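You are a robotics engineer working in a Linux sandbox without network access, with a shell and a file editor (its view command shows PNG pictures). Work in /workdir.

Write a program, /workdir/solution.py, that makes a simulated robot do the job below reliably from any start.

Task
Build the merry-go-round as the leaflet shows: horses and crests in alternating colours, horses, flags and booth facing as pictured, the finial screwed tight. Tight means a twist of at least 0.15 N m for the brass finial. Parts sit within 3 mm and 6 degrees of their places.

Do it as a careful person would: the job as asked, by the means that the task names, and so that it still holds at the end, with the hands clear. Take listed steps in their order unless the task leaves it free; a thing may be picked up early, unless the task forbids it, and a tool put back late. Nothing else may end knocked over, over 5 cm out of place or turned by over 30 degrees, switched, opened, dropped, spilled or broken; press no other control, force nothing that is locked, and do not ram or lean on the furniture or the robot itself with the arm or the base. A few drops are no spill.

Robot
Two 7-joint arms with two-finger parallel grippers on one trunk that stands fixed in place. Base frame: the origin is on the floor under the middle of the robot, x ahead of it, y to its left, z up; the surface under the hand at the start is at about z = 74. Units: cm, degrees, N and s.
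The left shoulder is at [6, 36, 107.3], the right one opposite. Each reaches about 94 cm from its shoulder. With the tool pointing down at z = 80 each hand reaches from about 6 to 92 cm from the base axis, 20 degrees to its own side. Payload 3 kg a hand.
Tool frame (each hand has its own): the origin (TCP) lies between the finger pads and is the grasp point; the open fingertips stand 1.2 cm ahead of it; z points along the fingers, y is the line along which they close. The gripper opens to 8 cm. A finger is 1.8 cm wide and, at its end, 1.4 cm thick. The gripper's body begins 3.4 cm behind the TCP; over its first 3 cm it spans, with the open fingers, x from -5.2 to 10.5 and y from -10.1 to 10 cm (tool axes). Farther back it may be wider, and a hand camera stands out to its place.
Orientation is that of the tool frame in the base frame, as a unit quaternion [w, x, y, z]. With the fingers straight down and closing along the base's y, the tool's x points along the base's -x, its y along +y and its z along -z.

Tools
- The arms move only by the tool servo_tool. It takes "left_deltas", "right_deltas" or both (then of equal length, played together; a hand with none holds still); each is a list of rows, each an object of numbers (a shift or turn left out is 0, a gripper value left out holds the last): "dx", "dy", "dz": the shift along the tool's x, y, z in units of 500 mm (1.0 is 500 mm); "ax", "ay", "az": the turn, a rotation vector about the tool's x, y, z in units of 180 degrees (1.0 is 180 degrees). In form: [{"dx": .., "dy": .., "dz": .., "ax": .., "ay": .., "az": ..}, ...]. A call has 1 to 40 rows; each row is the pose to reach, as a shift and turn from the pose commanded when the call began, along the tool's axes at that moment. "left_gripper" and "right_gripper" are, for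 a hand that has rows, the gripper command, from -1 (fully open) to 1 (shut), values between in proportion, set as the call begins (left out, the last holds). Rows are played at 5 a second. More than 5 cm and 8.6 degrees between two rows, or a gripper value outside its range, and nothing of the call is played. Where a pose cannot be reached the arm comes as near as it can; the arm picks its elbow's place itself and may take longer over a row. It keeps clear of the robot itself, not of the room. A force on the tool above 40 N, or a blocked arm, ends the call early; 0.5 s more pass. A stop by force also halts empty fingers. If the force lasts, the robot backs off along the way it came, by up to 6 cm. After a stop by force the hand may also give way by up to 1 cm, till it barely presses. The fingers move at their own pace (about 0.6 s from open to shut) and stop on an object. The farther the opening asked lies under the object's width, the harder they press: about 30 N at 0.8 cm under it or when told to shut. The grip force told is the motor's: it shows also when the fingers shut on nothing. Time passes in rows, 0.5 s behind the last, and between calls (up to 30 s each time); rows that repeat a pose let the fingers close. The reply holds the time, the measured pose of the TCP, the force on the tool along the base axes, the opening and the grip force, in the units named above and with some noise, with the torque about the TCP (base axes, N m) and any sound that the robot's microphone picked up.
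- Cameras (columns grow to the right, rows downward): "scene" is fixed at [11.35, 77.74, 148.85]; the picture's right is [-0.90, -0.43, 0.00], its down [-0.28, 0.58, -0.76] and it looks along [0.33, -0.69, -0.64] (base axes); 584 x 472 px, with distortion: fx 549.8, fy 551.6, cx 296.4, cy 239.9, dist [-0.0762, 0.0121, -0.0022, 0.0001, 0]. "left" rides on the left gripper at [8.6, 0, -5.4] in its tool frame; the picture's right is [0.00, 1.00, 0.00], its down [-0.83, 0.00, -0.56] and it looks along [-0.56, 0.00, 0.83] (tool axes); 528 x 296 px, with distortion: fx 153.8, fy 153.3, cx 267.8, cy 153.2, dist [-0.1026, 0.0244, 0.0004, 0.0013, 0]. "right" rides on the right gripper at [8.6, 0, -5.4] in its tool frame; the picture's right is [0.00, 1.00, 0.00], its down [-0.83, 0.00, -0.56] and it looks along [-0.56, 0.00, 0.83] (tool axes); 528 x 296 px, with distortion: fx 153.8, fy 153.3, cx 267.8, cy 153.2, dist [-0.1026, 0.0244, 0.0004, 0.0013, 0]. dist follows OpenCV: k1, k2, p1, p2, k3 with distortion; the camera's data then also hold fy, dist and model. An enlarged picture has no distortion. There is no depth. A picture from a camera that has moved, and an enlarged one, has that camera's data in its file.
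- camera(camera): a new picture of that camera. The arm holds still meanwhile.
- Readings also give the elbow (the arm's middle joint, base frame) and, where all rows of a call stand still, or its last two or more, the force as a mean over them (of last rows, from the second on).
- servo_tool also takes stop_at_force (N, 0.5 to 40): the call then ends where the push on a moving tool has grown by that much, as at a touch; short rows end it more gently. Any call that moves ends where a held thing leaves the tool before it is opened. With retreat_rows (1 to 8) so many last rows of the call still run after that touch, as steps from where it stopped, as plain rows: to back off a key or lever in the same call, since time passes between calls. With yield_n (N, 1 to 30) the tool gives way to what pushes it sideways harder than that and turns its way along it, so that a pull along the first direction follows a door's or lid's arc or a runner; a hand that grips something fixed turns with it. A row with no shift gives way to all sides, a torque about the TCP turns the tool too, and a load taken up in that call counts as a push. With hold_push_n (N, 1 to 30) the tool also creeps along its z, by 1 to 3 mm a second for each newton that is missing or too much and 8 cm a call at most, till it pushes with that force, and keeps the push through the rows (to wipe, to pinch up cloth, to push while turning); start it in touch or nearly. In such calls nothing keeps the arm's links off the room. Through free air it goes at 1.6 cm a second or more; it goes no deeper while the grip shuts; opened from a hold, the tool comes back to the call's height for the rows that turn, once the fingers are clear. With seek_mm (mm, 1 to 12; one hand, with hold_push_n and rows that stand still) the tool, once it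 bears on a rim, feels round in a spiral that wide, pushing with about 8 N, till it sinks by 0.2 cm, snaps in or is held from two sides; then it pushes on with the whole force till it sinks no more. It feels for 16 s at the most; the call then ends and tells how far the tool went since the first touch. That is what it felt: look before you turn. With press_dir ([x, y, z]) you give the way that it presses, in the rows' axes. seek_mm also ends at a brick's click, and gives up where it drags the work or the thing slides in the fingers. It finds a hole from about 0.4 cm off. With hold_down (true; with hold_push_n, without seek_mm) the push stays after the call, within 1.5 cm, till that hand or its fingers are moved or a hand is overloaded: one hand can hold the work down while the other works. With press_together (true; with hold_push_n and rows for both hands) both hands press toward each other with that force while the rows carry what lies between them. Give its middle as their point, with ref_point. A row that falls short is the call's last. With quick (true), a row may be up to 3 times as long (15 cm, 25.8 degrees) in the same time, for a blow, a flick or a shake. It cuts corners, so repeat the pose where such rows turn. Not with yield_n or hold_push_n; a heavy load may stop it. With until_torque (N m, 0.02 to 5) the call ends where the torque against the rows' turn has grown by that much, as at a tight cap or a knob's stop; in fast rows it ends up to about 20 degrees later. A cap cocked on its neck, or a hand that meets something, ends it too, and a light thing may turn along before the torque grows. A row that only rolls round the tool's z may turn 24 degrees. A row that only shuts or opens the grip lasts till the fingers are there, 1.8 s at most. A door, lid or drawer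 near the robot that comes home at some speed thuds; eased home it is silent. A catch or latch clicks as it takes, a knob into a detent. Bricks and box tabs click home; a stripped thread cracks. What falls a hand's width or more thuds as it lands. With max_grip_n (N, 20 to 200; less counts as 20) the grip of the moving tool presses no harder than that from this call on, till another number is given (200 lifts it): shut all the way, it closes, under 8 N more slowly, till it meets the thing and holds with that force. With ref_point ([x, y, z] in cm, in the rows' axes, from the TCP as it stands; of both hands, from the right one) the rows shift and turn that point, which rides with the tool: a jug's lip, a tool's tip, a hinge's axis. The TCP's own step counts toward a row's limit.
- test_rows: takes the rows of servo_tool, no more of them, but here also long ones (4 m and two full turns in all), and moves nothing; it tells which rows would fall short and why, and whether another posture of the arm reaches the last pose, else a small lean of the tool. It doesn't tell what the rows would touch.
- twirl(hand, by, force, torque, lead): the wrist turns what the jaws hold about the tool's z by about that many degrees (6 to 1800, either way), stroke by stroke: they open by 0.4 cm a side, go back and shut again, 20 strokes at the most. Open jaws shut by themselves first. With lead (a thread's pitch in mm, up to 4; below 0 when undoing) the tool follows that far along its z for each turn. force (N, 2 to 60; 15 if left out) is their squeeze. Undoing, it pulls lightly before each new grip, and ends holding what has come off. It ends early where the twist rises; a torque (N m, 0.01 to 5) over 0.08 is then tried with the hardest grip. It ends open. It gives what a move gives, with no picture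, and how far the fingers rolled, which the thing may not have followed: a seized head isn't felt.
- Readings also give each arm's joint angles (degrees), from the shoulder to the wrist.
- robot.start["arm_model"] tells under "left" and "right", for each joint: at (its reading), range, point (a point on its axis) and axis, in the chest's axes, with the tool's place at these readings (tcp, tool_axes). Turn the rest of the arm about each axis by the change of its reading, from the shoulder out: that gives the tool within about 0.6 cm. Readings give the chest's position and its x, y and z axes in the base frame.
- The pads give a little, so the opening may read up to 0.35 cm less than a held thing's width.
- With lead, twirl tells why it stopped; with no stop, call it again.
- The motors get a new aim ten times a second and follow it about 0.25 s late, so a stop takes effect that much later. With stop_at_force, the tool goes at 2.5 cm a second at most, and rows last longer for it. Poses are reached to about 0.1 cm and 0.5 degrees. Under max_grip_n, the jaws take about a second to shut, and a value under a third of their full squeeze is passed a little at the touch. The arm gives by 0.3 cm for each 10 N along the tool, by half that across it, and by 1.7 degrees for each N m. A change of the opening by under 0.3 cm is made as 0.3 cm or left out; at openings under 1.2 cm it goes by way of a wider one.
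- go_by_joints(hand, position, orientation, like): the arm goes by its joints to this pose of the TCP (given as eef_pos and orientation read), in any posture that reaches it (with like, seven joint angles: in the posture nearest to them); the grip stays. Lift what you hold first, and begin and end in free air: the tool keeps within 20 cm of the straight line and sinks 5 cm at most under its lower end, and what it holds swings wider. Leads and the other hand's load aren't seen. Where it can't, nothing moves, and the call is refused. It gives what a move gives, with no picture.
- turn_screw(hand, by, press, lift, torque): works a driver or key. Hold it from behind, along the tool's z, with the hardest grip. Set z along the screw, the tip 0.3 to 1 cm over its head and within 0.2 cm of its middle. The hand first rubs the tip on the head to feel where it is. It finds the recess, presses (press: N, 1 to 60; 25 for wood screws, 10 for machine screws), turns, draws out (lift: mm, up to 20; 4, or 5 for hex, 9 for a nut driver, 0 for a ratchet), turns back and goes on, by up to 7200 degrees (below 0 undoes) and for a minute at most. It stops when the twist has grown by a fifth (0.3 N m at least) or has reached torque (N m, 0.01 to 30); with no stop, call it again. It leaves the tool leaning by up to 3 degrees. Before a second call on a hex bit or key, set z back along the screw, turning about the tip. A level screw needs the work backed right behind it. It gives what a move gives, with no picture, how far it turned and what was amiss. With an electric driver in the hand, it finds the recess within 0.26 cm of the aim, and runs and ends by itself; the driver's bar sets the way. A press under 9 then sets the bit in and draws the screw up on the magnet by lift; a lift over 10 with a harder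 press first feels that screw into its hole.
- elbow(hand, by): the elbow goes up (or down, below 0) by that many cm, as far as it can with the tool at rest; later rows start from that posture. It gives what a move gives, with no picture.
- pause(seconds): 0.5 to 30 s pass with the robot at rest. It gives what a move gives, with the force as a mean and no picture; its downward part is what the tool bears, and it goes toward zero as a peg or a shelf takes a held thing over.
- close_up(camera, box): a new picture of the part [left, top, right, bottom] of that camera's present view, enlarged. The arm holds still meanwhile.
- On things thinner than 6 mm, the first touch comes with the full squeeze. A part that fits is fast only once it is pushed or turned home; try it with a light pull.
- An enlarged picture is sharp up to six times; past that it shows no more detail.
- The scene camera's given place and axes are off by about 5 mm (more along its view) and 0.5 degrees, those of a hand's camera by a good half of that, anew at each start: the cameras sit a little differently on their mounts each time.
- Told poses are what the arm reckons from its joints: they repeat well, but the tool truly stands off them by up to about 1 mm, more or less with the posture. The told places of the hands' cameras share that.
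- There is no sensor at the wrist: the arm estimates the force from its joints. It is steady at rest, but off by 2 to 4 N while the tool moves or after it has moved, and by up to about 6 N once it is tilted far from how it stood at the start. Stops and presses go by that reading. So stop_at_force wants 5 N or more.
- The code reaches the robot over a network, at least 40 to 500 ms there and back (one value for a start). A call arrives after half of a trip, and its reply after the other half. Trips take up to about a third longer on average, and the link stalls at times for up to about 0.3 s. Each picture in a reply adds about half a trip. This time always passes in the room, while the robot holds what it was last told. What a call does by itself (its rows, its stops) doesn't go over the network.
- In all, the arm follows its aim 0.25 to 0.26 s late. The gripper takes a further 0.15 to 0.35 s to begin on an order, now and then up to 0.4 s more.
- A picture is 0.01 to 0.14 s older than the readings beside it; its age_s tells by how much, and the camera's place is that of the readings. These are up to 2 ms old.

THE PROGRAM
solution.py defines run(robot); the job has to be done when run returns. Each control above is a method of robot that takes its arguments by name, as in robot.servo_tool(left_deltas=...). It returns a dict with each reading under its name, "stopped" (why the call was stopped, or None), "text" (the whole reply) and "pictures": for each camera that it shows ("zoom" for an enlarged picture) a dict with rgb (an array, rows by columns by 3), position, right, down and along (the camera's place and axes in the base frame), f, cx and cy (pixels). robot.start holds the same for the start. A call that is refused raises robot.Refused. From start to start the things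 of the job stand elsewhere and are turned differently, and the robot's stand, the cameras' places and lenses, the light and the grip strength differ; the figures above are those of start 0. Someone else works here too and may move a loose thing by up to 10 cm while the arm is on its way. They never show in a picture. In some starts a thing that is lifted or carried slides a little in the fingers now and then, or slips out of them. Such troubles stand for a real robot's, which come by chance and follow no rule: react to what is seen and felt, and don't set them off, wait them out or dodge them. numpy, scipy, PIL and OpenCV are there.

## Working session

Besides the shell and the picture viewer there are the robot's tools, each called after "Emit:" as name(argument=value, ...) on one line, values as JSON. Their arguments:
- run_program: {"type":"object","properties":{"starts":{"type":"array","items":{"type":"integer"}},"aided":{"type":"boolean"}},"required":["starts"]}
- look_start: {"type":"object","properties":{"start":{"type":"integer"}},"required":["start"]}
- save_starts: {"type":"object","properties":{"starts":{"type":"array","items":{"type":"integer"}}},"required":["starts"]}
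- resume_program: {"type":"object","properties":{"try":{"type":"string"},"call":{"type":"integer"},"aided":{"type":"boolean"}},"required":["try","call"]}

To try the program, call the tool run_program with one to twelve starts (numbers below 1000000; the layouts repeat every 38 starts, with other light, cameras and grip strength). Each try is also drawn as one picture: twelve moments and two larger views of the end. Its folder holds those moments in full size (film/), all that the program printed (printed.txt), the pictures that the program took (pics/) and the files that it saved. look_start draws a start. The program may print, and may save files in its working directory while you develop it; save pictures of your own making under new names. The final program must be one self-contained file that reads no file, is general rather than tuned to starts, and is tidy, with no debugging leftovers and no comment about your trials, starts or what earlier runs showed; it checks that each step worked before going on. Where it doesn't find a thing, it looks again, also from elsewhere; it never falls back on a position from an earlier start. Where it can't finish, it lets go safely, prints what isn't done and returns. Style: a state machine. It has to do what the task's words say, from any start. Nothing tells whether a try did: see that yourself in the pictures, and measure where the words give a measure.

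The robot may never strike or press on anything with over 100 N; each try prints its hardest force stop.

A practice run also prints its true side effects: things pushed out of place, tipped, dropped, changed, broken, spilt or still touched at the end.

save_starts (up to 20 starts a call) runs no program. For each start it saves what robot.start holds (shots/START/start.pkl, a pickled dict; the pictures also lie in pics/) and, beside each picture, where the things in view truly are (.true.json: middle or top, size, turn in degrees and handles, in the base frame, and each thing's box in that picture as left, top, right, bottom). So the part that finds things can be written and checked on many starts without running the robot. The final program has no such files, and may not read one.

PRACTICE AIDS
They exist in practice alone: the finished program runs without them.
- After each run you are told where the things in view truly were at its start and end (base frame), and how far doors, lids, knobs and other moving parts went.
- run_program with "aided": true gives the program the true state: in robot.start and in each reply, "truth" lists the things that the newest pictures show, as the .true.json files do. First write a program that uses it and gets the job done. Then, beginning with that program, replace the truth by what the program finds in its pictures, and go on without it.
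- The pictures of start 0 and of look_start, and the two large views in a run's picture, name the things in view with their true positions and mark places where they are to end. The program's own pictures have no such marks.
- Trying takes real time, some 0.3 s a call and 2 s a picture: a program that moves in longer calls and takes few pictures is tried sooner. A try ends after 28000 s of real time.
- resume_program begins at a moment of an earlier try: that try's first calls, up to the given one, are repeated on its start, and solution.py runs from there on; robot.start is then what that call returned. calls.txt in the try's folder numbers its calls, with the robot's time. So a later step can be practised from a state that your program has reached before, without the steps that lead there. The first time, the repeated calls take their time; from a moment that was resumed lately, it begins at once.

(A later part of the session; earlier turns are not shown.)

```bash
cd /workdir; cat src/60_job.py
```

```text
# ---------------------------------------------------------------- the job

class State(Enum):
    FIND_PLINTH = auto()
    CALIBRATE = auto()
    SURVEY = auto()
    SEARCH = auto()
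    PLAN = auto()
    APPROACH = auto()
    GRASP = auto()
    LIFT = auto()
    CARRY = auto()
    ALIGN = auto()
    INSERT = auto()
    SCREW = auto()
    REGRIP = auto()
    PUT_BACK = auto()
    RECOVER = auto()
    RELEASE = auto()
    CHECK = auto()
    INSPECT = auto()
    FINISH = auto()
    DONE = auto()


# By how much a held part may be off, in the tool's axes: as it was gripped, and after it has slid.
GRIPPED = (0.08, 0.03, 0.08, 0.5, 1.0, 1.0)
SLID = (0.4, 0.05, 0.4, 1.0, 8.0, 2.0)
# The play of a part in its seat, and how it may stand there when it has just been let go.
SEATED = (0.05, 0.05, 0.05, 0.5, 0.5, 2.0)
LET_GO = (0.15, 0.15, 0.15, 4.0, 2.5, 3.0)
# Where a camera looks at the table from, as (distance, yaw, lean), the best stands first.
STANDS = [(38, -50, 10), (40, 0, 14), (38, 50, 10), (30, 0, -12), (34, 100, 0), (34, -100, 0),
          (32, 40, -15), (32, -40, -15), (34, -150, -5)]
MOST_ATTEMPTS = 15
PITCH, STROKE, MOST_STROKES = 0.1, 240, 18
# Grip forces in N. With the lesser one the fingers slide on the tight finial before the plinth turns along.
FULL_GRIP, SCREW_GRIP = 200, 32


class Job:
    def __init__(self, robot):
        self.robot, readings = robot, dict(robot.start)
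        self.arms = {name: Arm(robot, name, readings) for name in SIDE}
        self.world = World(74.0)
        self.plinth = Seat(PLINTH, np.eye(4), entry=0.0)
        self.seats = leaflet_seats(self.plinth)
        self.move = None         # the move under way
        self.failed = []         # arms and grips that came to nothing
        self.missing = []        # the kinds to search for, each with the place to begin
        self.least_edges = 0.56  # the share of its edges by which a loose part is believed to be there
        self.is_tight = False

    def run(self):
        state = State.FIND_PLINTH
        while state is not State.DONE:
            try:
                state = getattr(self, state.name.lower())()
            except Dropped:
                state = State.RECOVER
            except self.robot.Refused as refusal:
                print("refused:", refusal)
                state = State.DONE if state is State.FINISH else State.FINISH
        self.report()

    def report(self):
        undone = [seat.kind.name for seat in self.seats if seat.thing is None or seat.is_off]
        print("Not done: " + ", ".join(undone) if undone else "The merry-go-round is built and its finial is tight.")

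    # ---- getting about

    def fly(self, arm, goal, gap=None):
        route = find_route(self.world, arm, goal, max(arm.gap, gap or 0))
        return route is not None and not arm.play(route, gap)

    def is_free(self, arm, tool):
        return Room(self.world, [arm.load]).of_both(tool, 8.0, arm.load) > 1.5

    def sidestep(self, arm):
        """Takes a hand that has no way to its rest a little way in some direction, mostly to its own side."""
        stands = (shift(*step) @ arm.aim for step in RANDOM.normal((0, 7 * SIDE[arm.name], 3), 5, (12, 3)))
        return any(self.is_free(arm, stand) and self.fly(arm, stand) for stand in stands)

    def park(self, arm, posture=None):
        """Takes an arm to its rest, and there into a given posture or out of a wound-up one; tells whether it got there."""
        pose, sidesteps = rest_pose(arm), 0
        while not (near(arm.aim, pose, 1, 5) or self.fly(arm, pose)):
            sidesteps += 1
            if sidesteps > 4 or not self.sidestep(arm):
                return False
        if posture is not None or is_wound_up(arm):
            posture = rest_postures(arm)[0] if posture is None else posture
            with suppress(self.robot.Refused):
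                arm.act("go_by_joints", position=pose[:3, 3].tolist(), orientation=[0, 0, 1, 0], like=posture.tolist())
        return True

    def travel(self, arm, goal, gap=None):
        """Takes a hand to a pose by a clear route, with the other arm out of the way."""
        for other in self.arms.values():
            if other is not arm:
                self.park(other)
        return self.fly(arm, goal, gap)

    def get_to(self, arm, goal, gap=None, posture=None):
        """Travels to a pose; if there is no direct route, by way of the arm's rest."""
        return self.travel(arm, goal, gap) or self.park(arm, posture) and self.travel(arm, goal, gap)

    def visit(self, arm, stands, count, gap=None):
        """Takes a hand to the first so many of these poses that are free and in reach, one by one."""
        return islice((stand for stand in stands if self.is_free(arm, stand) and self.travel(arm, stand, gap)), count)

    def look_round(self, arm, centre, reach, count, swing=0.0):
        """Enlarged and wide pictures, by turns, of the table round a centre."""
        stands = [viewpoint(centre, distance, yaw * SIDE[arm.name] + swing, lean) for distance, yaw, lean in STANDS]
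        square = centre + grid((-reach, reach), (-reach, reach), (0,))
        return [view for _ in self.visit(arm, stands, count, 8.0)
                for view in (arm.look_closely(square, 1.0), arm.look())]

    def look_down_on(self, arm, thing, count=1):
        """More pictures of a thing, from above and from other sides."""
        stands = [viewpoint(thing.middle, distance, yaw_of(arm.aim) - 180 + side)
                  for distance, side in product((18, 24, 30), (35, -35, 80, -80))]
        return [arm.look_closely(np.r_[thing.skin, ball(thing.middle, 3)], 1.5) for _ in self.visit(arm, stands, count)]

    def arm_for(self, point):
        return self.arms["left" if point[1] > self.plinth.thing.middle[1] else "right"]

    # ---- finding things

    def find_plinth(self):
        self.plinth.attempts += 1
        pictures, ahead, found = self.robot.start["pictures"], np.array([60, 0, self.world.table]), []
        if not self.world.things:
            views = [scene_view(pictures["scene"])] + [arm.view_of(pictures[name]) for name, arm in self.arms.items()]
            found = self.world.gather([PLINTH], 1, views, ahead, 35)
        self.world.things = found
        for arm in self.arms.values():
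            found = found or self.world.gather([PLINTH], 1, self.look_round(arm, ahead + (0, 0, 8), 24, 3), ahead, 35)
        if not found or self.plinth.attempts > 3:
            return State.FINISH
        self.plinth.thing = found[0]
        self.world.add(LEAFLET, standing(*(found[0].middle[:2] + (17, 0)), self.world.table, -90))
        return State.CALIBRATE

    def calibrate(self):
        """Finds, by the plinth and the finger pads, how each camera sits and how it tints colours."""
        world, plinth = self.world, self.plinth.thing
        for name, arm in self.arms.items():
            stands = [viewpoint(plinth.middle, 24, yaw * SIDE[name]) for yaw in (55, -10, -85, 20, -45, 100, -130)]
            views = [arm.look_closely(plinth.skin, 1.1) for _ in self.visit(arm, stands, 3, 5.0)]
            pads = arm.look_closely(carry(arm.pose, pad_shape(arm.gap).ends))
            mount, found = find_mount(world, plinth, views, pads)
            if not found.is_sure:
                return State.FIND_PLINTH
            plinth.pose = standing(*found.pose[:3, 3], yaw_of(found.pose))
            arm.mount, arm.cast, world.table = mount, find_cast(views, plinth), found.pose[2, 3]
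        return State.SURVEY

    def survey(self):
        """Finds the leaflet, and on both sides of the plinth the mat with the parts."""
        world, middle = self.world, self.plinth.thing.middle
        centres = {name: np.array([middle[0] - 1, middle[1] + 30 * side, world.table]) for name, side in SIDE.items()}
        views = {name: self.look_round(self.arms[name], centres[name], 16, 4) for name in ("right", "left")}
        leaflet = world.all_of(LEAFLET)[0]
        world.locate(leaflet, views["left"][1::2] + views["right"][1::2],
                     (3, 5, 0.2, 0.3, 0.3, 7), [shift(2) @ leaflet.pose], tries=6)
        for name, centre in centres.items():
            for kinds, count in KIT[name]:
                if len(world.gather(kinds, count, views[name], centre, 12 if MAT in kinds else 25)) < count:
                    self.missing.append((kinds[0], centre))
            world.find_clutter(views[name], centre, 36)
        return State.PLAN

    def search(self):
        """Looks for the parts of one form: where one was last, and from there on all over the table."""
        world, plinth, (kind, last) = self.world, self.plinth.thing, self.missing.pop(0)
        centres = sorted((plinth.middle + (-2, y, 0) for y in (0, 29, -29, 54, -54)), key=lambda other: norm(other - last))
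        for x, y, _ in [last, *centres]:
            centre = np.array([x, y, world.table])
            arm = self.arm_for(centre)
            views = self.look_round(arm, centre, 14, 4, RANDOM.uniform(-20, 20))
            if abs(y - plinth.middle[1]) > 45:
                world.find_clutter(views, centre, 18)
            if world.find_again(plinth, views) if kind is PLINTH else self.find_rest(arm, kind, views, centre):
                return State.PLAN
        self.least_edges -= 0.05
        return State.PLAN

    def find_rest(self, arm, kind, views, centre):
        """Counts in what is seen of a form and bears a closer look; tells whether all are there."""
        world = self.world
        world.take_stock(kind, views, centre)
        for askew in (False, True):
            for thing in world.gather(family_of(kind), world.lacks(kind), views, centre, 20, askew):
                if not self.is_seen(arm, thing, self.look_down_on(arm, thing, 2)):
                    world.things.remove(thing)
        return not world.lacks(kind)

    def is_seen(self, arm, thing, views):
        """Measures a loose part and tells whether it is there, as it was thought to be or otherwise."""
        found = self.world.locate(thing, views, ROUGH, thing.kind.mistakable(thing.pose))
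        if not (found.is_fair and found.edges > self.least_edges):
            views += self.look_down_on(arm, thing, 2) if len(views) < 2 else []
            if thing.kind is PLINTH or not self.world.resettle(thing, views, self.least_edges):
                return False
        thing.kind = self.world.recognise(thing.kind, thing.pose, views, [thing])
        return True

    def lose(self, thing):
        self.missing.append((thing.kind, thing.middle))
        return State.SEARCH

    # ---- choosing the next move

    def free(self, kind):
        return [thing for thing in self.world.all_of(kind) if thing.carrier is None]

    def next_seat(self):
        """The first empty seat, after counting in each part that has been seen to sit in its own."""
        for seat in self.seats:
            for thing in self.free(seat.kind):
                if seat.thing is None and seat.holds(thing.pose) and (seat.kind is not FINIAL or self.is_tight):
                    seat.take(thing)
            if seat.thing is None:
                return seat
        return None

    def moves_for(self, seat):
        """Moves towards filling a seat, or None in their stead, the most pressing first."""
        world, plinth = self.world, self.plinth.thing
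        planner = Planner(world, self.arms.values(), self.failed, 0.6 if seat.attempts < 4 else -0.2)
        if seat is self.seats[0] and seat.attempts < 3 and not planner.is_handy(plinth):
            yield planner.choose([plinth], planner.handy_places(plinth))
        for thing in world.things:
            if thing.kind.tilts and thing.carrier is None and norm((thing.middle - plinth.middle)[:2]) < 12:
                yield planner.move_to(seat, [thing]) if thing.kind is seat.kind else planner.move_aside(thing, None)
                yield planner.make_way(thing, self.seats)
        yield planner.move_to(seat, self.free(seat.kind))
        for thing in self.free(seat.kind):
            yield planner.make_way(thing, self.seats)

    def plan(self):
        if self.missing:
            return State.SEARCH
        seat = self.next_seat()
        if (seat is None or seat.kind is COLUMN) and any(other.thing and other.is_new for other in self.seats):
            return State.INSPECT
        if seat is None or seat.attempts >= MOST_ATTEMPTS:
            return State.FINISH
        seat.attempts += 1
        self.move = next(filter(None, self.moves_for(seat)), None)
        if self.move:
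            for other in self.seats:
                if other.thing is self.move.thing:
                    other.vacate()
            return State.APPROACH
        seat.attempts += 2
        self.failed = []
        self.missing.append((seat.kind, [*self.free(seat.kind), self.plinth.thing][0].middle))
        return State.SEARCH

    # ---- picking a part up

    def approach(self):
        """Hovers over the part and makes sure of what and where it is."""
        move, arm, thing = self.move, self.move.arm, self.move.thing
        thing.pose = move.start
        if move.posture is not None:
            self.park(arm, move.posture)
        if not self.get_to(arm, drawn_back(move.pick, HOVER), move.wide, move.posture):
            self.failed.append((arm, move.pick))
            return State.PLAN
        move.views = [arm.look_closely(thing.skin, 1.3)]
        if is_low(move.views[0]):
            move.views += self.look_down_on(arm, thing)
        if not self.is_seen(arm, thing, move.views):
            if thing.kind is not PLINTH:
                self.world.things.remove(thing)
            return self.lose(thing)
        if thing.kind is not move.seat.kind or not near(move.start, thing.pose, 0.5, 6):
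            return State.PLAN
        move.start = thing.pose
        return State.GRASP if len(move.views) == 1 or self.travel(arm, drawn_back(move.pick, HOVER)) else State.PLAN

    def grasp(self):
        move, world = self.move, self.world
        arm, thing, pick = move.arm, move.thing, move.pick
        arm.move(drawn_back(pick, 3), pick, step=0.5, stop_at_force=8)
        if move.grip.grazes and arm.move(raised(pick, -0.45), step=0.1, stop_at_force=6):
            arm.move(raised(arm.pose, 0.1))
        views = [arm.look_closely(thing.skin)]
        if near(arm.pose, pick, 0.25 + 0.25 * move.grip.grazes, 2) and world.locate(thing, views, CLOSE).is_fair:
            if is_low(views[0]):
                world.locate(thing, views + move.views, CLOSE)
            holder = world.holder_of(thing)
            if holder and tilt_of(thing.pose) < 3:
                holder.pose = standing(*thing.pose[:3, 3], yaw_of(thing.pose))
            if self.take_hold(FULL_GRIP):
                is_on_stud = thing.kind is FINIAL and move.seat.base and apart(thing.pose, move.seat.pose)[0] < 0.7
                return State.SCREW if is_on_stud else State.LIFT
            arm.set_gap(move.wide)
        arm.move(drawn_back(pick, HOVER), step=1.0)
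        self.failed.append((arm, pick))
        return State.PLAN

    def take_hold(self, force):
        """Shuts the fingers, which draw the part into their middle; tells whether they hold it."""
        move, arm, thing = self.move, self.move.arm, self.move.thing
        if arm.set_gap(0.0, max_grip_n=force) or not self.is_held():
            return False
        offset = untwist(inv(move.grip.pose) @ inv(thing.pose) @ arm.pose) * (1, 0, 1, 0, 1, 0)
        move.held = inv(move.grip.pose @ twist(offset))
        arm.take(thing, move.held)
        return True

    def is_held(self):
        """Whether the fingers press on something as wide as the place of the grip."""
        arm, width = self.move.arm, self.move.grip.width
        return max(width - 0.37, EMPTY_GAP) < arm.gap < width + 0.2 and arm.read("grip_force") > 8

    def find_in_hand(self, views):
        """Measures the held part anew; tells whether it is seen there."""
        move, thing = self.move, self.move.thing
        thing.local, options = move.held, {"frame": views[-1].tool @ shift(z=0.4), "poses": [move.arm.pose @ move.held]}
        found = self.world.locate(thing, views, GRIPPED, **options)
        if found.edges < 0.72:
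            slid = self.world.locate(thing, views, SLID, keep=False, **options)
            if slid.is_fair and slid.edges > found.edges + 0.07:
                found, thing.pose = slid, slid.pose
        if not near(move.held, thing.local, 0.2, 3):
            move.held = thing.local
        return found.is_fair and self.is_held()

    def lift(self):
        arm, thing = self.move.arm, self.move.thing
        arm.move(raised(arm.aim, 1.2), step=0.3)
        arm.move(raised(arm.aim, 1.8), step=0.8)
        return State.CARRY if self.find_in_hand([arm.look_closely(thing.skin)]) else State.PUT_BACK

    # ---- bringing it to its seat

    def over_seat(self, height):
        """The tool's pose that holds the part so high above its seat."""
        return raised(self.move.seat.pose, height) @ inv(self.move.thing.local)

    def height(self):
        return self.move.thing.pose[2, 3] - self.move.seat.pose[2, 3]

    def find_base(self, views):
        """Measures the carousel or the holder as a whole, and then the part that bears the seat."""
        base = self.move.seat.base.thing
        root = base.root
        level = standing(*root.pose[:2, 3], self.world.level(root.middle), yaw_of(root.pose))
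        fits = [self.world.locate(root, views, CLOSE, [level], frame=level)]
        if len(self.world.group(root)) > 1:
            fits.append(self.world.locate(base, views, SEATED, alone=base is root))
        is_there = any(found.is_fair for found in fits)
        if root.kind is PLINTH and not is_there and not self.missing:
            self.lose(root)
        return is_there

    def carry(self):
        """A wide part hides its seat from the camera, so that is looked at from both sides first."""
        arm, thing, seat = self.move.arm, self.move.thing, self.move.seat
        if seat.base and thing.kind in DISCS:
            above = self.over_seat(seat.entry + 6)
            sides = sorted((-16, 16), key=lambda side: apart(above @ shift(y=side), arm.aim))
            stands = [above @ shift(x, side, z) for x, z in ((-3, 0), (3, -5)) for side in sides]
            views = [arm.look_closely(ball(seat.pose[:3, 3], 6), 1.0) for _ in self.visit(arm, stands, 2)]
            if not self.find_base(views):
                return State.PUT_BACK
        arrived = self.is_held() and self.get_to(arm, self.over_seat(seat.entry + 2.5))
        return State.ALIGN if arrived else State.PUT_BACK

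    def align(self):
        arm, thing, seat = self.move.arm, self.move.thing, self.move.seat
        if thing.kind is FINIAL and seat.base:
            back = self.wind_back()
            self.move.held = thing.local = thing.local @ turn(z=-back)
        for height in (seat.entry + 0.6, seat.entry + 0.3):
            views = [arm.look_closely(np.r_[thing.skin, ball(seat.pose[:3, 3], 4)], 1.0)]
            if not self.find_in_hand(views) or seat.base and thing.kind not in DISCS and not self.find_base(views):
                return State.PUT_BACK
            arm.move(self.over_seat(height), step=0.5, angle=3, stop_at_force=8)
        return State.INSERT

    def push_down(self):
        """Lowers the part, going on from wherever a bevel has nudged it, until it is home or stuck."""
        arm, last = self.move.arm, np.inf
        while 0.12 < self.height() < last - 0.08:
            last = self.height()
            arm.move(raised(arm.aim, -last - 0.1), step=0.15, stop_at_force=8)

    def insert(self):
        move, arm, seat = self.move, self.move.arm, self.move.seat
        self.push_down()
        if move.thing.kind is FINIAL and seat.base:
            return State.SCREW
        if self.height() > 0.25 and seat.base:
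            arm.play([arm.aim] * 3, hold_push_n=9, seek_mm=3, press_dir=(-arm.aim[2, :3]).tolist())
            self.push_down()
        if self.height() < 0.35:
            return State.RELEASE
        move.misses += 1
        arm.move(self.over_seat(seat.entry + 2.5), step=0.5)
        return State.CARRY if move.misses < 3 else State.PUT_BACK

    def put_back(self):
        """Gives up a move: the part goes back to where it was taken."""
        move, arm, thing = self.move, self.move.arm, self.move.thing
        self.failed.append((arm, move.pick))
        move.seat = Seat(thing.kind, move.start)
        self.get_to(arm, self.over_seat(move.seat.entry + 2.5))
        self.find_in_hand([arm.look_closely(thing.skin, 1.3)])
        arm.move(self.over_seat(move.seat.entry + 0.3), step=0.5, angle=3, stop_at_force=8)
        self.push_down()
        return State.RELEASE

    def recover(self):
        """A part has slipped out of the fingers, and is looked for under them."""
        thing = self.move.thing
        self.move.arm.let_go(self.move.ajar)
        thing.pose = standing(*thing.pose[:2, 3], self.world.table, yaw_of(thing.pose))
        return self.lose(thing)

    def release(self):
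        arm = self.move.arm
        arm.let_go(self.move.ajar)
        arm.move(drawn_back(arm.aim, 2), drawn_back(arm.aim, HOVER), step=1.0)
        return State.CHECK

    def check(self):
        """Measures how the part has come to rest; where that is in doubt, also from above."""
        arm, thing, seat = self.move.arm, self.move.thing, self.move.seat
        views = [arm.look_closely(np.r_[thing.skin, ball(seat.pose[:3, 3], 4)], 1.1)]
        for again in (False, True):
            if again:
                views += self.look_down_on(arm, thing)
            if seat.base:
                self.find_base(views)
                found = self.world.locate(thing, views, LET_GO, seat.either_way, frame=seat.pose, tries=4)
            else:
                upright = standing(*seat.pose[:3, 3], yaw_of(seat.pose))
                found = self.world.locate(thing, views, ROUGH, [seat.pose if lies(seat.pose) else upright])
            if found.is_fair and seat.holds(thing.pose):
                return State.PLAN
        return State.PLAN if self.is_seen(arm, thing, views) else self.lose(thing)

    # ---- the finial

    def wind_back(self):
        """Rolls the wrist back far enough for a stroke; tells by how much."""
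        arm = self.move.arm
        back = float(np.clip(arm.joints[6] - arm.chain.range[6, 1] + 30 + STROKE, 1, 300))
        for _ in range(2):
            arm.play([arm.aim @ turn(z=-back / 2 * min(row / 8, 1)) for row in range(1, 10)])
        return back

    def wind(self, by, **options):
        """Turns the finial about its axis, following the thread."""
        arm, axis = self.move.arm, shift(*self.move.thing.pose[:3, 3])
        angles = np.r_[np.linspace(0, by, int(abs(by) / 8) + 2)[1:], by]
        return arm.play([axis @ standing(0, 0, -PITCH * angle / 360, -angle) @ inv(axis) @ arm.aim
                         for angle in angles], **options)

    def fingers_slide(self):
        """Whether the finial's ribs stay behind as the shut fingers turn on a little."""
        arm, thing = self.move.arm, self.move.thing
        before = arm.look_closely(thing.skin)
        self.wind(4)
        return rib_shift(before, arm.look_closely(thing.skin), thing.local) > 2.2

    def screw(self):
        """One stroke. The shut fingers slide on the finial only at well over the twist that is asked for."""
        move = self.move
        move.strokes += 1
        resists = self.wind(STROKE, until_torque=0.45)
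        if self.height() < 0.2:
            if resists:
                self.wind(8)     # a stop backs off a little
            resists = self.fingers_slide()
        move.slides = move.slides + 1 if resists else 0
        if not self.is_held():
            return State.PUT_BACK
        if move.slides >= 2 and self.height() < 0.2:
            self.is_tight = True
            self.wind(-2.5)      # the column goes back to the middle of its play
            return State.RELEASE
        if move.slides < 4 and move.strokes < MOST_STROKES:
            return State.REGRIP
        move.arm.act("twirl", by=-1800, lead=-10 * PITCH)
        move.strokes = move.slides = 0
        move.misses += 1
        return State.LIFT if move.arm.gap < move.grip.width + 0.2 and move.misses < 3 else State.RELEASE

    def regrip(self):
        move, arm, thing = self.move, self.move.arm, self.move.thing
        arm.let_go(move.ajar)
        self.wind_back()
        views = [arm.look_closely(np.r_[thing.skin, ball(move.seat.pose[:3, 3], 4)], 1.0)]
        self.find_base(views)
        if self.world.locate(thing, views, CLOSE).is_fair:
            thing.pose = standing(*thing.pose[:3, 3], yaw_of(arm.aim @ inv(move.grip.pose)))
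            arm.move(thing.pose @ move.grip.pose, step=0.2)
            if self.take_hold(SCREW_GRIP):
                return State.SCREW
        return State.RELEASE

    # ---- the end

    def inspect(self):
        """Looks the carousel over from several sides; a part that is off and can be taken out is put in anew."""
        world, plinth = self.world, self.plinth.thing
        skin = np.concatenate([thing.skin for thing in world.group(plinth)])
        middle = (skin.min(0) + skin.max(0)) / 2
        views = []
        for arm in sorted(self.arms.values(), key=lambda arm: near(arm.aim, rest_pose(arm), 1, 5)):
            stands = [viewpoint(middle, distance, yaw * SIDE[arm.name], lean)
                      for distance, lean in ((26, 25), (30, 10)) for yaw in (-15, -75)]
            views += [arm.look_closely(skin, 1.05) for _ in self.visit(arm, stands, 2)]
        world.locate(plinth, views, CLOSE)
        for base in dict.fromkeys(seat.base.thing for seat in self.seats if seat.thing and seat.is_new):
            world.locate(base, views, SEATED, alone=base is plinth)
        for seat in self.seats:
            if seat.thing is None or not seat.is_new:
                continue
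            thing, seat.is_new = seat.thing, False
            found = world.locate(thing, views, LET_GO, seat.either_way, frame=seat.pose, alone=True, keep=False)
            seat.is_off = found.support > 60 and not (found.is_fair and seat.holds(found.pose, 0.3, 6))
            if seat.is_off and thing.kind is not FINIAL and world.group(thing) == [thing]:
                seat.vacate()
                thing.pose = found.pose
                return self.lose(thing)
        return State.PLAN

    def finish(self):
        """Sets down whatever is still held, and takes both hands clear."""
        for arm in self.arms.values():
            if arm.load:
                arm.move(raised(arm.aim, self.world.table - arm.load.skin[:, 2].min()), step=0.5, stop_at_force=8)
                self.release()
        for arm in self.arms.values():
            self.park(arm)
        return State.DONE


def run(robot):
    Job(robot).run()
```

```bash
cd /workdir; cat src/40_world.py; cat dev/tail.py; cat dev/dr.py; cat dev/st.py; cat dev/r1.py
```

```text
# ---------------------------------------------------------------- what stands where

# By how much a pose may be off, as shifts and turns in the base axes.
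ROUGH = (0.6, 0.6, 0.15, 1.5, 1.5, 8)
CLOSE = (0.2, 0.2, 0.1, 0.5, 0.5, 2)


@dataclass(eq=False)
class Thing:
    """A thing that has been seen. Its carrier, if any, is an arm or another thing."""
    kind: Kind
    local: np.ndarray
    carrier: object = None

    @property
    def pose(self):
        return self.local if self.carrier is None else self.carrier.pose @ self.local

    @pose.setter
    def pose(self, pose):
        self.local = pose if self.carrier is None else inv(self.carrier.pose) @ pose

    @property
    def middle(self):
        return carry(self.pose, self.kind.shape.middle)

    @property
    def skin(self):
        return carry(self.pose, self.kind.shape.skin)

    def pass_to(self, carrier):
        pose, self.carrier = self.pose, carrier
        self.pose = pose

    @property
    def root(self):
        return self.carrier.root if isinstance(self.carrier, Thing) else self

    def rides_on(self, carrier):
        return self is carrier or self.carrier is carrier or (
            isinstance(self.carrier, Thing) and self.carrier.rides_on(carrier))


class World:
    """The table and all that has been seen on it."""

    def __init__(self, table):
        self.table = table
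        self.things = []
        self.clutter = np.zeros((0, 3))

    def add(self, kind, pose):
        self.things.append(Thing(kind, pose))
        return self.things[-1]

    def all_of(self, *kinds):
        return [thing for thing in self.things if thing.kind in kinds]

    def level(self, points):
        """The height of the table or the mat under each point."""
        flat = np.array(points, float)[..., :2]
        heights = np.full(flat.shape[:-1], self.table)
        for mat in self.all_of(MAT):
            inside = np.abs((flat - mat.pose[:2, 3]) @ mat.pose[:2, :2]).max(-1) < MAT_SIDE / 2
            heights = np.where(inside, self.table + MAT_HEIGHT, heights)
        return heights

    def cover(self, view, middle, radius, without=()):
        """The triangles that may stand between a camera and a ball."""
        eye = view.camera[:3, 3]
        ray, triangles = middle - eye, [carry(view.tool, hand_triangles(view.gap))] if view.gap is not None else []
        for thing in self.things:
            pose = view.tool @ thing.local if isinstance(thing.carrier, Arm) else thing.pose
            offset = carry(pose, thing.kind.shape.middle) - eye
            in_line = norm(np.clip(offset @ ray / (ray @ ray), 0, 1) * ray - offset) < thing.kind.shape.radius + radius
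            if in_line and thing.kind is not MAT and thing not in without:
                triangles.append(carry(pose, thing.kind.shape.triangles))
        return np.concatenate([np.zeros((0, 3, 3)), *triangles])

    def sightings(self, shape, pose, views, without=()):
        """The views that may show a shape, each with what may hide it."""
        middle = carry(pose, shape.middle)
        return [(shape, view, self.cover(view, middle, shape.radius + 1, without)) for view in views
                if view.frames(middle, -0.7 * shape.radius * view.scale(middle))]

    def measure(self, shape, pose, views, spread, without=(), **options):
        return fit(self.sightings(shape, pose, views, without), pose, spread, **options)

    def group(self, thing):
        return [other for other in self.things if other.rides_on(thing)]

    def locate(self, thing, views, spread, poses=None, alone=False, keep=True, **options):
        """Measures a thing, alone or with all that rides on it, and keeps the pose if it is credible.

        Of several poses to begin with, the first is preferred where the views cannot tell.
        """
        group = [thing] if alone else self.group(thing)
        shape = joined(other.kind.shape.at(inv(thing.pose) @ other.pose) for other in group)
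        found = best((self.measure(shape, pose, views, spread, group, **options) for pose in poses or [thing.pose]), 0.04)
        if keep and found.is_fair:
            thing.pose = found.pose if thing.carrier else self.laid_flat(thing.kind, found.pose)
        return found

    def laid_flat(self, kind, pose):
        """The exact pose of a flat part that is seen lying on the table or a mat; any other pose as it is."""
        middle, face = carry(pose, kind.shape.middle), pose[:3, 1] * np.sign(pose[2, 1])
        flat = shift(*middle) @ turn(*np.degrees(np.cross(face, (0, 0, 1)))) @ shift(*-middle) @ pose
        flat = raised(flat, float(self.level(middle)) - kind.shape.lowest(flat))
        is_flat = np.abs(carry(flat, kind.shape.ends) - carry(pose, kind.shape.ends)).max() < 0.35
        return flat if kind.holder and lies(pose) and is_flat else pose

    def recognise(self, kind, pose, views, without=()):
        """The kind of this form whose paint is seen at a pose; the given one where that is unclear."""
        def evidence(other):
            found = self.measure(other.shape, pose, views, [0.01] * 6, without, tries=0)
            return found.paint * found.dabs + 2 * (other is kind)

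        return max(family_of(kind), key=evidence)

    def fresh_pixels(self, view, paint):
        """A mask of a view without the leaflet and the patches where known parts show a paint."""
        mask = np.ones(view.size[::-1], np.uint8)
        for thing in self.things:
            shape = thing.kind.shape
            marks = thing.skin[::20] if thing.kind is LEAFLET else carry(thing.pose, shape.dabs[shape.paints == paint])
            marks = marks[view.frames(marks, -50)]
            if len(marks) and thing.kind is not MAT:
                hull = cv2.convexHull(view.project(marks).astype(np.int32))
                cv2.fillConvexPoly(mask, hull, 0)
                cv2.polylines(mask, [hull], True, 0, int(view.scale(thing.middle)) + 2)
        return mask

    def paint_peaks(self, kind, rest, views, centre, reach, lifts):
        """Poses round a centre, so high over the ground, at which a kind's paints stand out; the likeliest first."""
        shape = kind.shape
        step = max(shape.radius / 12, 0.25)
        rim, half = int(1.2 * shape.radius / step) + 6, int(reach / step)
        axis = step * np.arange(-half - rim, half + rim + 1)
        places = (grid(axis, axis) + centre[:2]).reshape(len(axis), len(axis), 2)
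        places = np.dstack([places, self.level(places)])
        paints = sorted(set(shape.paints) & {PAINT[name] for name in kind.marks})
        masks = {paint: [self.fresh_pixels(view, paint) for view in views] for paint in paints}

        @lru_cache(None)
        def layer(paint, height):
            points = places + (0, 0, height * step)
            total, weight = 0.0, 0.5 * len(views)
            for view, mask in zip(views, masks[paint]):
                pixels = view.project(points).astype(np.float32)
                seen = cv2.remap(mask, pixels, None, cv2.INTER_NEAREST) * view.scale(centre)
                total += seen * view.feature(view.level(centre, 0.7 * step), pixels, 2 + paint)
                weight += seen
            return total / weight

        def share(paint, points):
            cells = np.rint(points / step).astype(int) + (rim, rim, 0)
            return np.mean([layer(paint, z)[x:x + 2 * half + 1, y:y + 2 * half + 1] for x, y, z in cells], axis=0)

        def score(pose):
            marks = [carry(turn(z=yaw) @ pose, shape.dabs) for yaw in range(0, 360, 15)]
            inside = np.max([np.mean([np.log(share(paint, points[shape.paints == paint]) + 0.1) for paint in paints], 0)
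                             for points in marks], axis=0)
            around = np.c_[ring(1.2 * shape.radius + 1, 12), np.full(12, carry(pose, shape.middle)[2])]
            return (np.exp(inside) - 0.1) * (1 - min((share(paint, around) for paint in paints), key=np.mean))

        scores = np.array([score(raised(rest, lift)) for lift in lifts])
        peaks = (scores >= maximum_filter(scores, (3, 9, 9))) & (scores > 0.08)
        middles = np.array([places[rim:-rim, rim:-rim] + (0, 0, lift) for lift in lifts])
        return [shift(*place) @ rest for place in middles[peaks][np.argsort(-scores[peaks])]]

    def settle(self, kind, poses, views, askew, without=()):
        """The best fit of a thing near any of some poses, turned any way round; askew, it needn't rest on the ground."""
        shape = kind.shape
        sightings = self.sightings(shape, poses[0], views, without)
        if not sightings:
            return Fit()
        slack = max(shape.radius / 10, 0.35)
        spread = np.array([slack, slack, 0.2, 2.0, 2.0, 8]) / np.repeat([1, max(shape.radius / 8, 1)], 3)
        spread += askew * np.array([0.1, 0.1, 0.3, 8, 8, 0])
        steps = RANDOM.normal(size=(1500 if askew else 300, 6)) * spread * (1, 1, askew, askew, askew, 1)
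        trials = []
        for pose in poses:
            for yaw in np.arange(0, 360 if tilt_of(pose) > 15 else kind.period, 2.5 * spread[5]):
                problem = posing(sightings, kind.spun(pose, yaw), spread)
                values, score = problem.best_step(np.zeros(6), steps, slack / 2 * (1 + askew))
                trials.append((score, problem.poses_for(values)[0]))
        trials.sort(key=lambda trial: -trial[0])
        spread *= 0.5, 0.5, 1, 1, 1, 0.5
        found = best(fit(sightings, pose, spread, tries=1 + 2 * askew) for _, pose in trials[:2 + len(poses)])
        if found.edges < 0.35:
            return found
        poses = [kind.spun(found.pose, 180), *kind.mistakable(found.pose)]
        return best([found, *(fit(sightings, pose, spread, tries=1) for pose in poses)])

    def resettle(self, thing, views, least_edges):
        """Tells whether a part is seen near its place in some other pose, at rest or tumbled, and keeps that pose."""
        kind, middle = thing.kind, thing.middle
        rests = [shift(*middle[:2], self.level(middle)) @ rest for rest in kind.rests()]
        for askew, poses in ((False, rests), (True, [shift(*middle) @ pose for pose in kind.tumbles()])):
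            found = self.settle(kind, poses, views, askew, [thing])
            if found.is_fair and found.edges > least_edges and not self.is_taken(kind, found.pose, thing):
                thing.pose = self.laid_flat(kind, found.pose)
                return True
        return False

    def is_taken(self, kind, pose, but=None):
        """Whether a known part is where a thing would be."""
        middle = carry(pose, kind.shape.middle)
        return any(norm(thing.middle - middle) < 1.2 or np.linalg.norm(thing.skin - middle, axis=1).min() < 0.3
                   for thing in self.things if thing.kind.grips and thing is not but)

    def gather(self, kinds, count, views, centre, reach, askew=False):
        """Adds so many things of one form from round a centre, as far as they are seen.

        A thing that has fallen may be askew: it may lie on others or lean on them.
        """
        added, doubtful = [], []
        lifts = np.arange(0.4, 16, 1.2) if askew else [0.0]

        def add(kind, found):
            if len(added) < count and not self.is_taken(kind, found.pose):
                added.append(self.add(self.recognise(kind, found.pose, views), self.laid_flat(kind, found.pose)))

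        for rest, kind in product(kinds[0].rests(), kinds):
            tried, misses, peaks = [], 0, None
            while len(added) < count and misses < 5:
                peaks = peaks or iter(self.paint_peaks(kind, rest, views, centre, reach, lifts))
                pose = next((pose for pose in peaks if not self.is_taken(kind, pose)
                             and not any(near(pose, other, 0.7, 1) for other in tried)), None)
                if pose is None:
                    break
                tried.append(pose)
                found = self.settle(kind, [pose], views, askew)
                if found.is_sure and not self.is_taken(kind, found.pose):
                    add(kind, found)
                    peaks = None
                else:
                    misses += 0.5 if found.is_fair else 1
                    doubtful += [(kind, found)] * bool(found.is_fair)
        for kind, found in sorted(doubtful, key=lambda guess: -guess[1].merit):
            add(kind, found)
        for thing in added:
            is_on_mat = abs(thing.pose[2, 3] - self.table - MAT_HEIGHT) < 0.4
            if thing.kind.holder and is_on_mat and tilt_of(thing.pose) < 10 and not self.holder_of(thing):
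                self.add(thing.kind.holder, standing(*thing.pose[:3, 3], yaw_of(thing.pose)))
        self.clutter = self.clutter[self.is_unexplained(self.clutter)]
        return added

    def lacks(self, kind):
        """How many things of a kind's form have not been found."""
        count = sum(count for kit in KIT.values() for kinds, count in kit if kind in kinds)
        return max(count - len(self.all_of(*family_of(kind))), 0)

    def take_stock(self, kind, views, centre):
        """Renews the poses and paints of the loose parts of a kind's form round a centre; forgets those not seen."""
        for thing in self.all_of(*family_of(kind)):
            if thing.carrier is None and norm((thing.middle - centre)[:2]) < 15:
                if self.locate(thing, views, ROUGH, thing.kind.mistakable(thing.pose)).edges > 0.58:
                    thing.kind = self.recognise(thing.kind, thing.pose, views, [thing])
                else:
                    self.things.remove(thing)

    def find_again(self, thing, views):
        """Looks for a thing that has been pushed aside with all that rides on it."""
        starts = (shift(x, y) @ thing.pose for x, y in sorted(grid((0, -7, 7), (0, -7, 7)), key=norm))
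        fits = (self.locate(thing, views, (3, 3, 0.1, 0.3, 0.3, 10), [pose], keep=False, tries=3) for pose in starts)
        found = next((found for found in fits if found.edges > 0.55), None)
        if found:
            thing.pose = found.pose
        return found is not None

    def holder_of(self, thing):
        return next((holder for holder in self.all_of(thing.kind.holder)
                     if norm(holder.pose[:3, 3] - thing.pose[:3, 3]) < 1), None)

    def is_unexplained(self, places):
        """Which places are well away from all known things."""
        known = np.concatenate([np.zeros((1, 2)), *(thing.skin[:, :2] for thing in self.things)])
        return cKDTree(known).query(places[:, :2])[0] > 2

    def find_clutter(self, views, centre, reach):
        """Takes for an obstacle what stands beside the mats and is brightly coloured in every view."""
        axis, heights = np.arange(-reach, reach + 0.1, 1.5), np.arange(1, 17, 1.5)
        places = grid(axis, axis) + centre[:2]
        places = places[self.is_unexplained(places)]
        points = np.array([np.c_[places, np.full(len(places), self.table + z)] for z in heights])
        framed = np.array([view.frames(points) for view in views])
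< truncated lines 290-293 >
...tter = np.concatenate([self.clutter, points[np.logical_and.accumulate(solid)]])


def find_cast(views, plinth):
    """By how much a camera's hues are off, from the plinth's paints."""
    offsets, usual = [], np.array([samples[0] for samples in PAINTS.values()])
    for view in views:
        sight = Sight(PLINTH.shape, plinth.pose, view, np.zeros((0, 3, 3)))
        columns, rows = np.rint(view.project(sight.dabs)).astype(int).T
        offsets.extend(hues(view.rgb[rows, columns]) - usual[sight.paints])
    return np.median(offsets, axis=0)


def find_mount(world, plinth, views, pad_view):
    """Fits where a camera sits on its hand, together with the plinth's pose. Changes the views."""
    if len(world.sightings(PLINTH.shape, plinth.pose, views)) < max(len(views), 2):
        return MOUNT, Fit()
    pads = [(pad_shape(pad_view.gap), pad_view, np.zeros((0, 3, 3)))]
    seen = fit(pads, pad_view.tool, (0.3, 0.3, 0.3, 0.1, 0.1, 0.1), tries=4).pose
    mount = inv(seen) @ pad_view.camera
    for view in (*views, pad_view):
        view.mount = mount
    sightings = world.sightings(PLINTH.shape, plinth.pose, views, [plinth])
    start = fit(sightings, plinth.pose, (0.5, 0.5, 0.4, 0.1, 0.1, 1.5)).pose

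    def poses_for(values):
        poses = [start @ twist(values[:6])] * len(views) + [pad_view.tool]
        return [view.camera @ inv(twist(values[6:])) @ inv(view.camera) @ pose
                for view, pose in zip((*views, pad_view), poses)]

    spread = (0.3, 0.3, 0.3, 0.05, 0.05, 1, 0.15, 0.15, 0.15, 0.4, 0.4, 0.4)
    found = Problem(sightings + pads, poses_for, spread).adjust(np.zeros(12), (6, 4, 2.5, 2))
    found.pose = start @ twist(found.values[:6])
    return mount @ twist(found.values[6:]), found


# ======================= development harness
import pickle, time, os, io, traceback
np.set_printoptions(precision=2,suppress=True,linewidth=200)
LOGF=open('log.txt','w',buffering=1)
def log(*a): print(*a,file=LOGF)
KINDS={k.name:k for k in [MAT,LEAFLET,HORSE_HOLDER,CREST_HOLDER,FLAG_HOLDER,PLINTH,PLATFORM,DECK,CANOPY,COLUMN,*HORSES,*CRESTS,FINIAL,BOOTH,FLAG]}
LAST=['']
class Proxy:
    def __init__(s,robot): s.r=robot; s.n=0; s.start=robot.start; s.Refused=robot.Refused; s.truth=robot.start.get('truth')
    def __getattr__(s,name):
        f=getattr(s.r,name)
        def g(**k):
            s.n+=1
            try: r=f(**k)
            except s.Refused as e:
                log('  #%d %s REFUSED %s'%(s.n,name,e)); raise
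            if r.get('truth'): s.truth=r['truth']
            LAST[0]=r.get('text','')
            if name not in('camera','close_up','test_rows'):
                h=k.get('hand') or ('left' if 'left_deltas' in k else 'right')
                log('  #%d %s %s rows %d t %.0f pos'%(s.n,name,h[0],len(k.get(h+'_deltas',[])),r.get('clock',0)),np.array(r[h+'_eef_pos']),'F',np.array(r[h+'_force']).round(1),'gap',r[h+'_finger_gap'],'gf',r[h+'_grip_force'],'J',np.array(r[h+'_joint angles']).round().astype(int),('STOP '+str(r['stopped'])) if r['stopped'] else '',' '.join(l for l in r['text'].split('\n') if not l.startswith(('left_','right_','clock','chest')))[:300] if (name!='servo_tool' or r['stopped'] or 'sound' in r['text']) else '')
            return r
        return g
class Pk(pickle.Pickler):
    def persistent_id(s,o):
        if isinstance(o,Kind): return ('k',o.name)
        if isinstance(o,Proxy): return ('r',0)
        if isinstance(o,State): return ('s',o.name)
        if isinstance(o,type) and globals().get(o.__name__) is o: return ('c',o.__name__)
def unpickle(path,robot):
    class U(pickle.Unpickler):
        def persistent_load(s,p): return {'k':lambda:KINDS[p[1]],'r':lambda:robot,'s':lambda:State[p[1]],'c':lambda:globals()[p[1]]}[p[0]]()
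    return U(open(path,'rb')).load()
NV=[0]; JOB=[None]
_view_of=Arm.view_of
def view_of(self,picture):
    v=_view_of(self,picture); v.n=self.robot.n if self.robot.n else -1-(self.name=='right')
    pic={k:picture[k] for k in ('f','fy','cx','cy','dist') if k in picture}
    with open('views.pkl','ab') as f: pickle.dump(dict(n=v.n,hand=self.name,pic=pic,png=cv2.imencode('.png',v.rgb)[1],tool=v.tool,gap=v.gap,mount=v.mount,cast=v.cast,joints=self.joints,truth=self.robot.truth),f)
    return v
Arm.view_of=view_of
TN={'plinth':'plinth','platform':'platform','horse':'horse','column':'column','deck':'deck','crest':'crest','finial':'finial','booth':'booth','flag':'flag','canopy':'canopy'}
def versus(thing):
    T=[t for t in (JOB[0].robot.truth or []) if thing.kind.name.split()[-1] in t['name']]
    if not T: return ''
    t=min(T,key=lambda t:norm(thing.middle-t['centre']))
    return 'TRUE err %s yaw %.1f tilt %s'%(thing.middle-t['centre'],wrap(yaw_of(thing.pose)-t['yaw'],thing.kind.period),t.get('tilt'))
_locate=World.locate
def locate(self,thing,views,spread,poses=None,**o):
    before=thing.pose; t=time.process_time(); f=_locate(self,thing,views,spread,poses,**o)
    fr=o.get('frame'); fr=shift(*thing.middle) if fr is None else fr
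    log('    fit %-11s v%s s%.2f e %.2f p %.2f n %4.0f%s'%(thing.kind.name,[v.n for v in views],spread[0],f.edges,f.paint,f.support,'' if f.is_fair else ' BAD'),'d',untwist(inv(fr)@f.pose@inv(before)@fr) if f.pose is not None else None,versus(thing),'%.1fs'%(time.process_time()-t))
    with open('fits.pkl','ab') as g: pickle.dump(dict(views=[v.n for v in views],kind=thing.kind.name,before=before,pose=f.pose,world=[(x.kind.name,x.pose,x.rides_on(thing)) for x in self.things]),g)
    return f
World.locate=locate
_gather=World.gather
def gather(self,kinds,count,views,centre,reach,askew=False):
    t=time.process_time(); got=_gather(self,kinds,count,views,centre,reach,askew)
    log('  gather',kinds[0].name,'%d/%d'%(len(got),count),'%.0fs'%(time.process_time()-t))
    for g in got: log('      ',g.kind.name,g.middle,'yaw %.0f tilt %.0f'%(yaw_of(g.pose),tilt_of(g.pose)),versus(g))
    return got
World.gather=gather
_find_route=find_route
_cf=Arm.can_follow
def can_follow(self,poses):
    r=_cf(self,poses)
    if not r: log("  CANT follow",len(poses),LAST[0][:260].replace("\n"," "))
    return r
Arm.can_follow=can_follow
def find_route(world,arm,goal,gap):
    r=_find_route(world,arm,goal,gap)
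    if r is None: log('  NO ROUTE',arm.name,goal[:3,3],'yaw %.0f tilt %.0f'%(wrap(yaw_of(goal)-180),180-tilt_of(goal)))
    return r
_rib=rib_shift
def rib_shift(*a):
    r=_rib(*a); log('  ribs %.1f height %.2f'%(r,JOB[0].height())); return r
_fm=find_mount
def find_mount(*a):
    m,f=_fm(*a); log('  mount',untwist(inv(MOUNT)@m),'e %.2f p %.2f'%(f.edges,f.paint)); return m,f
def run(robot):
    px=Proxy(robot); cfg=eval(open('/workdir/dev/cfg.txt').read())
    if cfg.get('resume'):
        job,state,px.n=unpickle(cfg['resume'],px)
        for arm in job.arms.values(): arm.readings.update(robot.start)
        for k,v in vars(Job(Proxy(type('R',(),dict(start={**job.arms['left'].readings,'pictures':{n:a.lens for n,a in job.arms.items()}},Refused=None))))).items(): job.__dict__.setdefault(k,v)
    else: job,state=Job(px),State.FIND_PLINTH
    JOB[0]=job; os.makedirs('st',exist_ok=True); t0=time.time()
    try:
        if cfg.get('hook'): exec(open(cfg['hook']).read(),globals()); state=hook(job,state)
        while state is not State.DONE:
            for arm in job.arms.values():
                for k in ('pictures','truth','text'): arm.readings.pop(k,None)
                arm.lens={**arm.lens,'rgb':np.broadcast_to(np.uint8(0),arm.lens['rgb'].shape)}
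            if state in (State.PLAN,State.ALIGN,State.SCREW,State.SEARCH,State.INSPECT,State.CARRY,State.PUT_BACK,State.SURVEY,State.RECOVER):
                with open('st/%04d_%s.pkl'%(px.n,state.name),'wb') as f: vs=job.move and job.move.views; job.move and setattr(job.move,'views',[]); Pk(f).dump((job,state,px.n)); job.move and setattr(job.move,'views',vs)
            if state.name==cfg.get('until') or sum(s.thing is not None for s in job.seats)>=cfg.get('seats',99) or time.time()-t0>cfg.get('limit',2400): break
            m=job.move; t=time.process_time()
            log('%s call %d real %.0f'%(state.name,px.n,time.time()-t0),*(() if state is not State.APPROACH else (m.thing.kind.name,m.arm.name,'seat' if m.seat in job.seats else 'REST','at',m.thing.middle,'yaws %.0f %.0f leans %.0f %.0f cost %.2f %s'%(wrap(yaw_of(m.pick)-180),wrap(yaw_of(m.place)-180),180-tilt_of(m.pick),180-tilt_of(m.place),m.cost,m.posture))))
            STATE[0]=state.name
            if state is State.PLAN and cfg.get('skip'):
                q=job.next_seat()
                if q and q.attempts>=cfg['skip'] and (q.kind.holder or q.kind is BOOTH): log('  SKIP',q.kind.name); print('SKIP',q.kind.name); job.seats.remove(q); job.missing=[]
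            try: state=getattr(job,state.name.lower())()
            except Dropped: state=State.RECOVER
    except Exception:
        log(traceback.format_exc()); print('CRASH',traceback.format_exc()[-300:])
    job.report(); print('seated',sum(s.thing is not None for s in job.seats),'attempts',''.join('%x'%s.attempts for s in job.seats),'calls',px.n,'real %.0f cpu %.0f'%(time.time()-t0,time.process_time()))
# ---- deliberate drops
CFG=eval(open('/workdir/dev/cfg.txt').read()); STATE=['']; DROPS=[None]
_fly=Job.fly
def fly(self,arm,goal,gap=None):
    if DROPS[0] is None:
        import re; m=re.search(r'start(\d+)',os.getcwd()); log('  cwd',os.getcwd()) if not m else 0
        DROPS[0]=dict(CFG.get('drops',{}).get(int(m[1]) if m else -1,{}))
    k=self.seats.index(self.move.seat) if self.move and self.move.seat in self.seats else None
    if arm.load and k in DROPS[0] and STATE[0]=='CARRY':
        route=find_route(self.world,arm,goal,arm.gap)
        if route:
            share=DROPS[0].pop(k); arm.play(route[:max(1,int(share*len(route)))]); log('  DROP',arm.load.kind.name,arm.load.middle,'over',arm.load.skin[:,2].min()-self.world.table)
            arm.play([arm.aim],gap=arm.gap+1.0); arm.play([arm.aim]*2,gap=0.0)
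    return _fly(self,arm,goal,gap)
Job.fly=fly
from st import *
import os
for d in sorted(sum((glob.glob('/workdir/runs/'+a+'*') for a in sys.argv[1:]),[])):
    r=d.split('/')[-1]; f=sorted(glob.glob(d+'/st/*_PLAN.pkl'))[0]; job=loadstate(r,int(os.path.basename(f)[:4]))
    for s,l in zip(job.seats[-3:],(BOOTH_SEAT,*FLAG_SEATS)): s.local=l
    for th in job.world.all_of(FINIAL):
        fix={'030_start36':((57.94,-8.37),-150),'030_start63':((41.3,-32.75),-20)}.get(r)
        if fix: th.pose=standing(*fix[0],job.world.table,fix[1])@FINIAL.rests()[2]
    t=time.time(); p=job.plinth.thing.middle[:2].round(); out=dryrun(job,True)
    print(r[9:],p,'%.0fs'%(time.time()-t),'; '.join(out),flush=True)
import sys; sys.path.insert(0,'/workdir/dev')
import lib; from vf import *
def loadstate(r,n):
    path=glob.glob(rdir(r)+'/st/%04d_*.pkl'%n)[0]
    class U(pickle.Unpickler):
        def persistent_load(s,p): return {'k':lambda:KINDS[p[1]],'r':lambda:None,'s':lambda:State[p[1]],'c':lambda:getattr(lib,p[1])}[p[0]]()
    job=U(open(path,'rb')).load()[0]
    for a in job.arms.values():
        a.__dict__.setdefault("load",None)
        tool,points,_=a.chain.forward(a.chain.at); a.chain.shoulder,a.chain.wrist=points[1],carry(inv(tool),points[4])
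    return job
def why(job,room,tool,gap):
    out=[]
    for t in job.world.things+['clutter']:
        w=World(job.world.table); w.things=job.world.all_of(MAT)
        if t=='clutter': w.clutter=job.world.clutter
        else: w.things=w.things+[t]
        try: c=Room(w).of_hand(tool,gap)
        except Exception: continue
        if c<0.6: out.append((t if t=='clutter' else t.kind.name,round(c,2)))
    return out
def show(m,t):
    if m is None: return 'NONE %.0fs'%(time.time()-t)
    return '%s %s%s y%.0f>%.0f l%.0f>%.0f c%.1f %.0fs'%(m.thing.kind.name,m.arm.name[0],'' if m.posture is None else '@%d'%m.posture[0],wrap(yaw_of(m.pick)-180),wrap(yaw_of(m.place)-180),180-tilt_of(m.pick),180-tilt_of(m.place),m.cost,time.time()-t)
def goto(job,m):
    a=m.arm
    if m.posture is not None: a.aim=rest_pose(a); j=m.posture
    else: j=a.joints
    p=Path([a.aim],[j]).on_to(a.chain,raised(m.pick,10),m.pick,raised(m.pick,10),raised(m.place,10),m.place,drawn_back(m.place,6))
    for o in job.arms.values():
        o.aim=rest_pose(o); o.readings[o.name+'_joint angles']=rest_postures(o)[0]
    if p: a.aim=p.poses[-1]; a.readings[a.name+'_joint angles']=p.postures[-1]
def land(W,th,pose):
    k=th.kind; mid=carry(pose,k.shape.middle); t=tilt_of(pose)
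    if t<20: return standing(*pose[:2,3],W.level(pose[:3,3]),yaw_of(pose))
    if k.holder and abs(pose[2,1])<0.99:
        f=pose[:3,1]*(np.sign(pose[2,1]) or 1); ax=np.cross(f,(0,0,1)); pose=shift(*mid)@turn(*(unit(ax)*np.degrees(np.arccos(f[2]))))@shift(*-mid)@pose
    return raised(pose,float(W.level(mid))-k.shape.lowest(pose))
def dryrun(job,quiet=False,upto=99):
    W=job.world; out=[]; job.is_tight=True; job.failed=[]; fails=0
    for n in range(60):
        seat=job.next_seat()
        if seat is None or job.seats.index(seat)>=upto: break
        if not job.free(seat.kind): W.add(seat.kind,seat.pose); out.append('unseen '+seat.kind.name); continue
        t=time.time(); seat.attempts+=1; m=next(filter(None,job.moves_for(seat)),None)
        if not quiet or m is None or (m.seat is not seat and m.thing.kind is not PLINTH) or m.cost>5 or time.time()-t>10: out.append(('' if m is None or m.seat is seat else 'SEAT ' if m.seat in job.seats else 'REST%d '%tilt_of(m.seat.pose))+(seat.kind.name+' ' if m is None else '')+show(m,t))
        if m is None: seat.attempts+=2
        if m is None and seat.attempts>5 or seat.attempts>9: job.free(seat.kind)[-1].pose=seat.pose; out.append('GIVEUP')
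        if m is None: continue
        for o in job.seats:
            if o.thing is m.thing: o.vacate()
        goto(job,m); m.thing.pose=m.seat.pose if m.seat.base or m.thing.kind is PLINTH else land(W,m.thing,m.seat.pose)
    return out
from st import *
from p4 import desc
import collections
def explain(job,seat,things=None):
    P=Planner(job.world,job.arms.values(),[])
    for th in things or job.free(seat.kind):
        print(th.kind.name,th.middle,'yaw %.0f tilt %.0f'%(yaw_of(th.pose),tilt_of(th.pose)),'near',[(t.kind.name,(t.middle-th.middle).round().astype(int).tolist()) for t in job.world.things if t is not th and t.kind.grips and norm(t.middle-th.middle)<14])
        C=collections.Counter()
        for st in th.kind.alike(th.pose):
          for g in th.kind.grips:
            p=st@g.pose
            if not is_workable(p): continue
            r=[a.name[0] for a in job.arms.values() if a.chain.reaches(p)]
            s=P.spare(P.room_without(),p,min(g.width+2,8),g.grazes)
            print('  ',desc(p),'L' if g.loose else '',g.width,''.join(r),'%.2f'%s,why(job,None,p,min(g.width+2,8))[-2:] if s<0.15 else '')
if __name__=='__main__':
    job=loadstate(sys.argv[1],int(sys.argv[2])); seat=job.next_seat(); print(seat.kind.name,seat.pose[:3,3],yaw_of(seat.pose),'plinth',job.plinth.thing.middle)
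    explain(job,seat)
```

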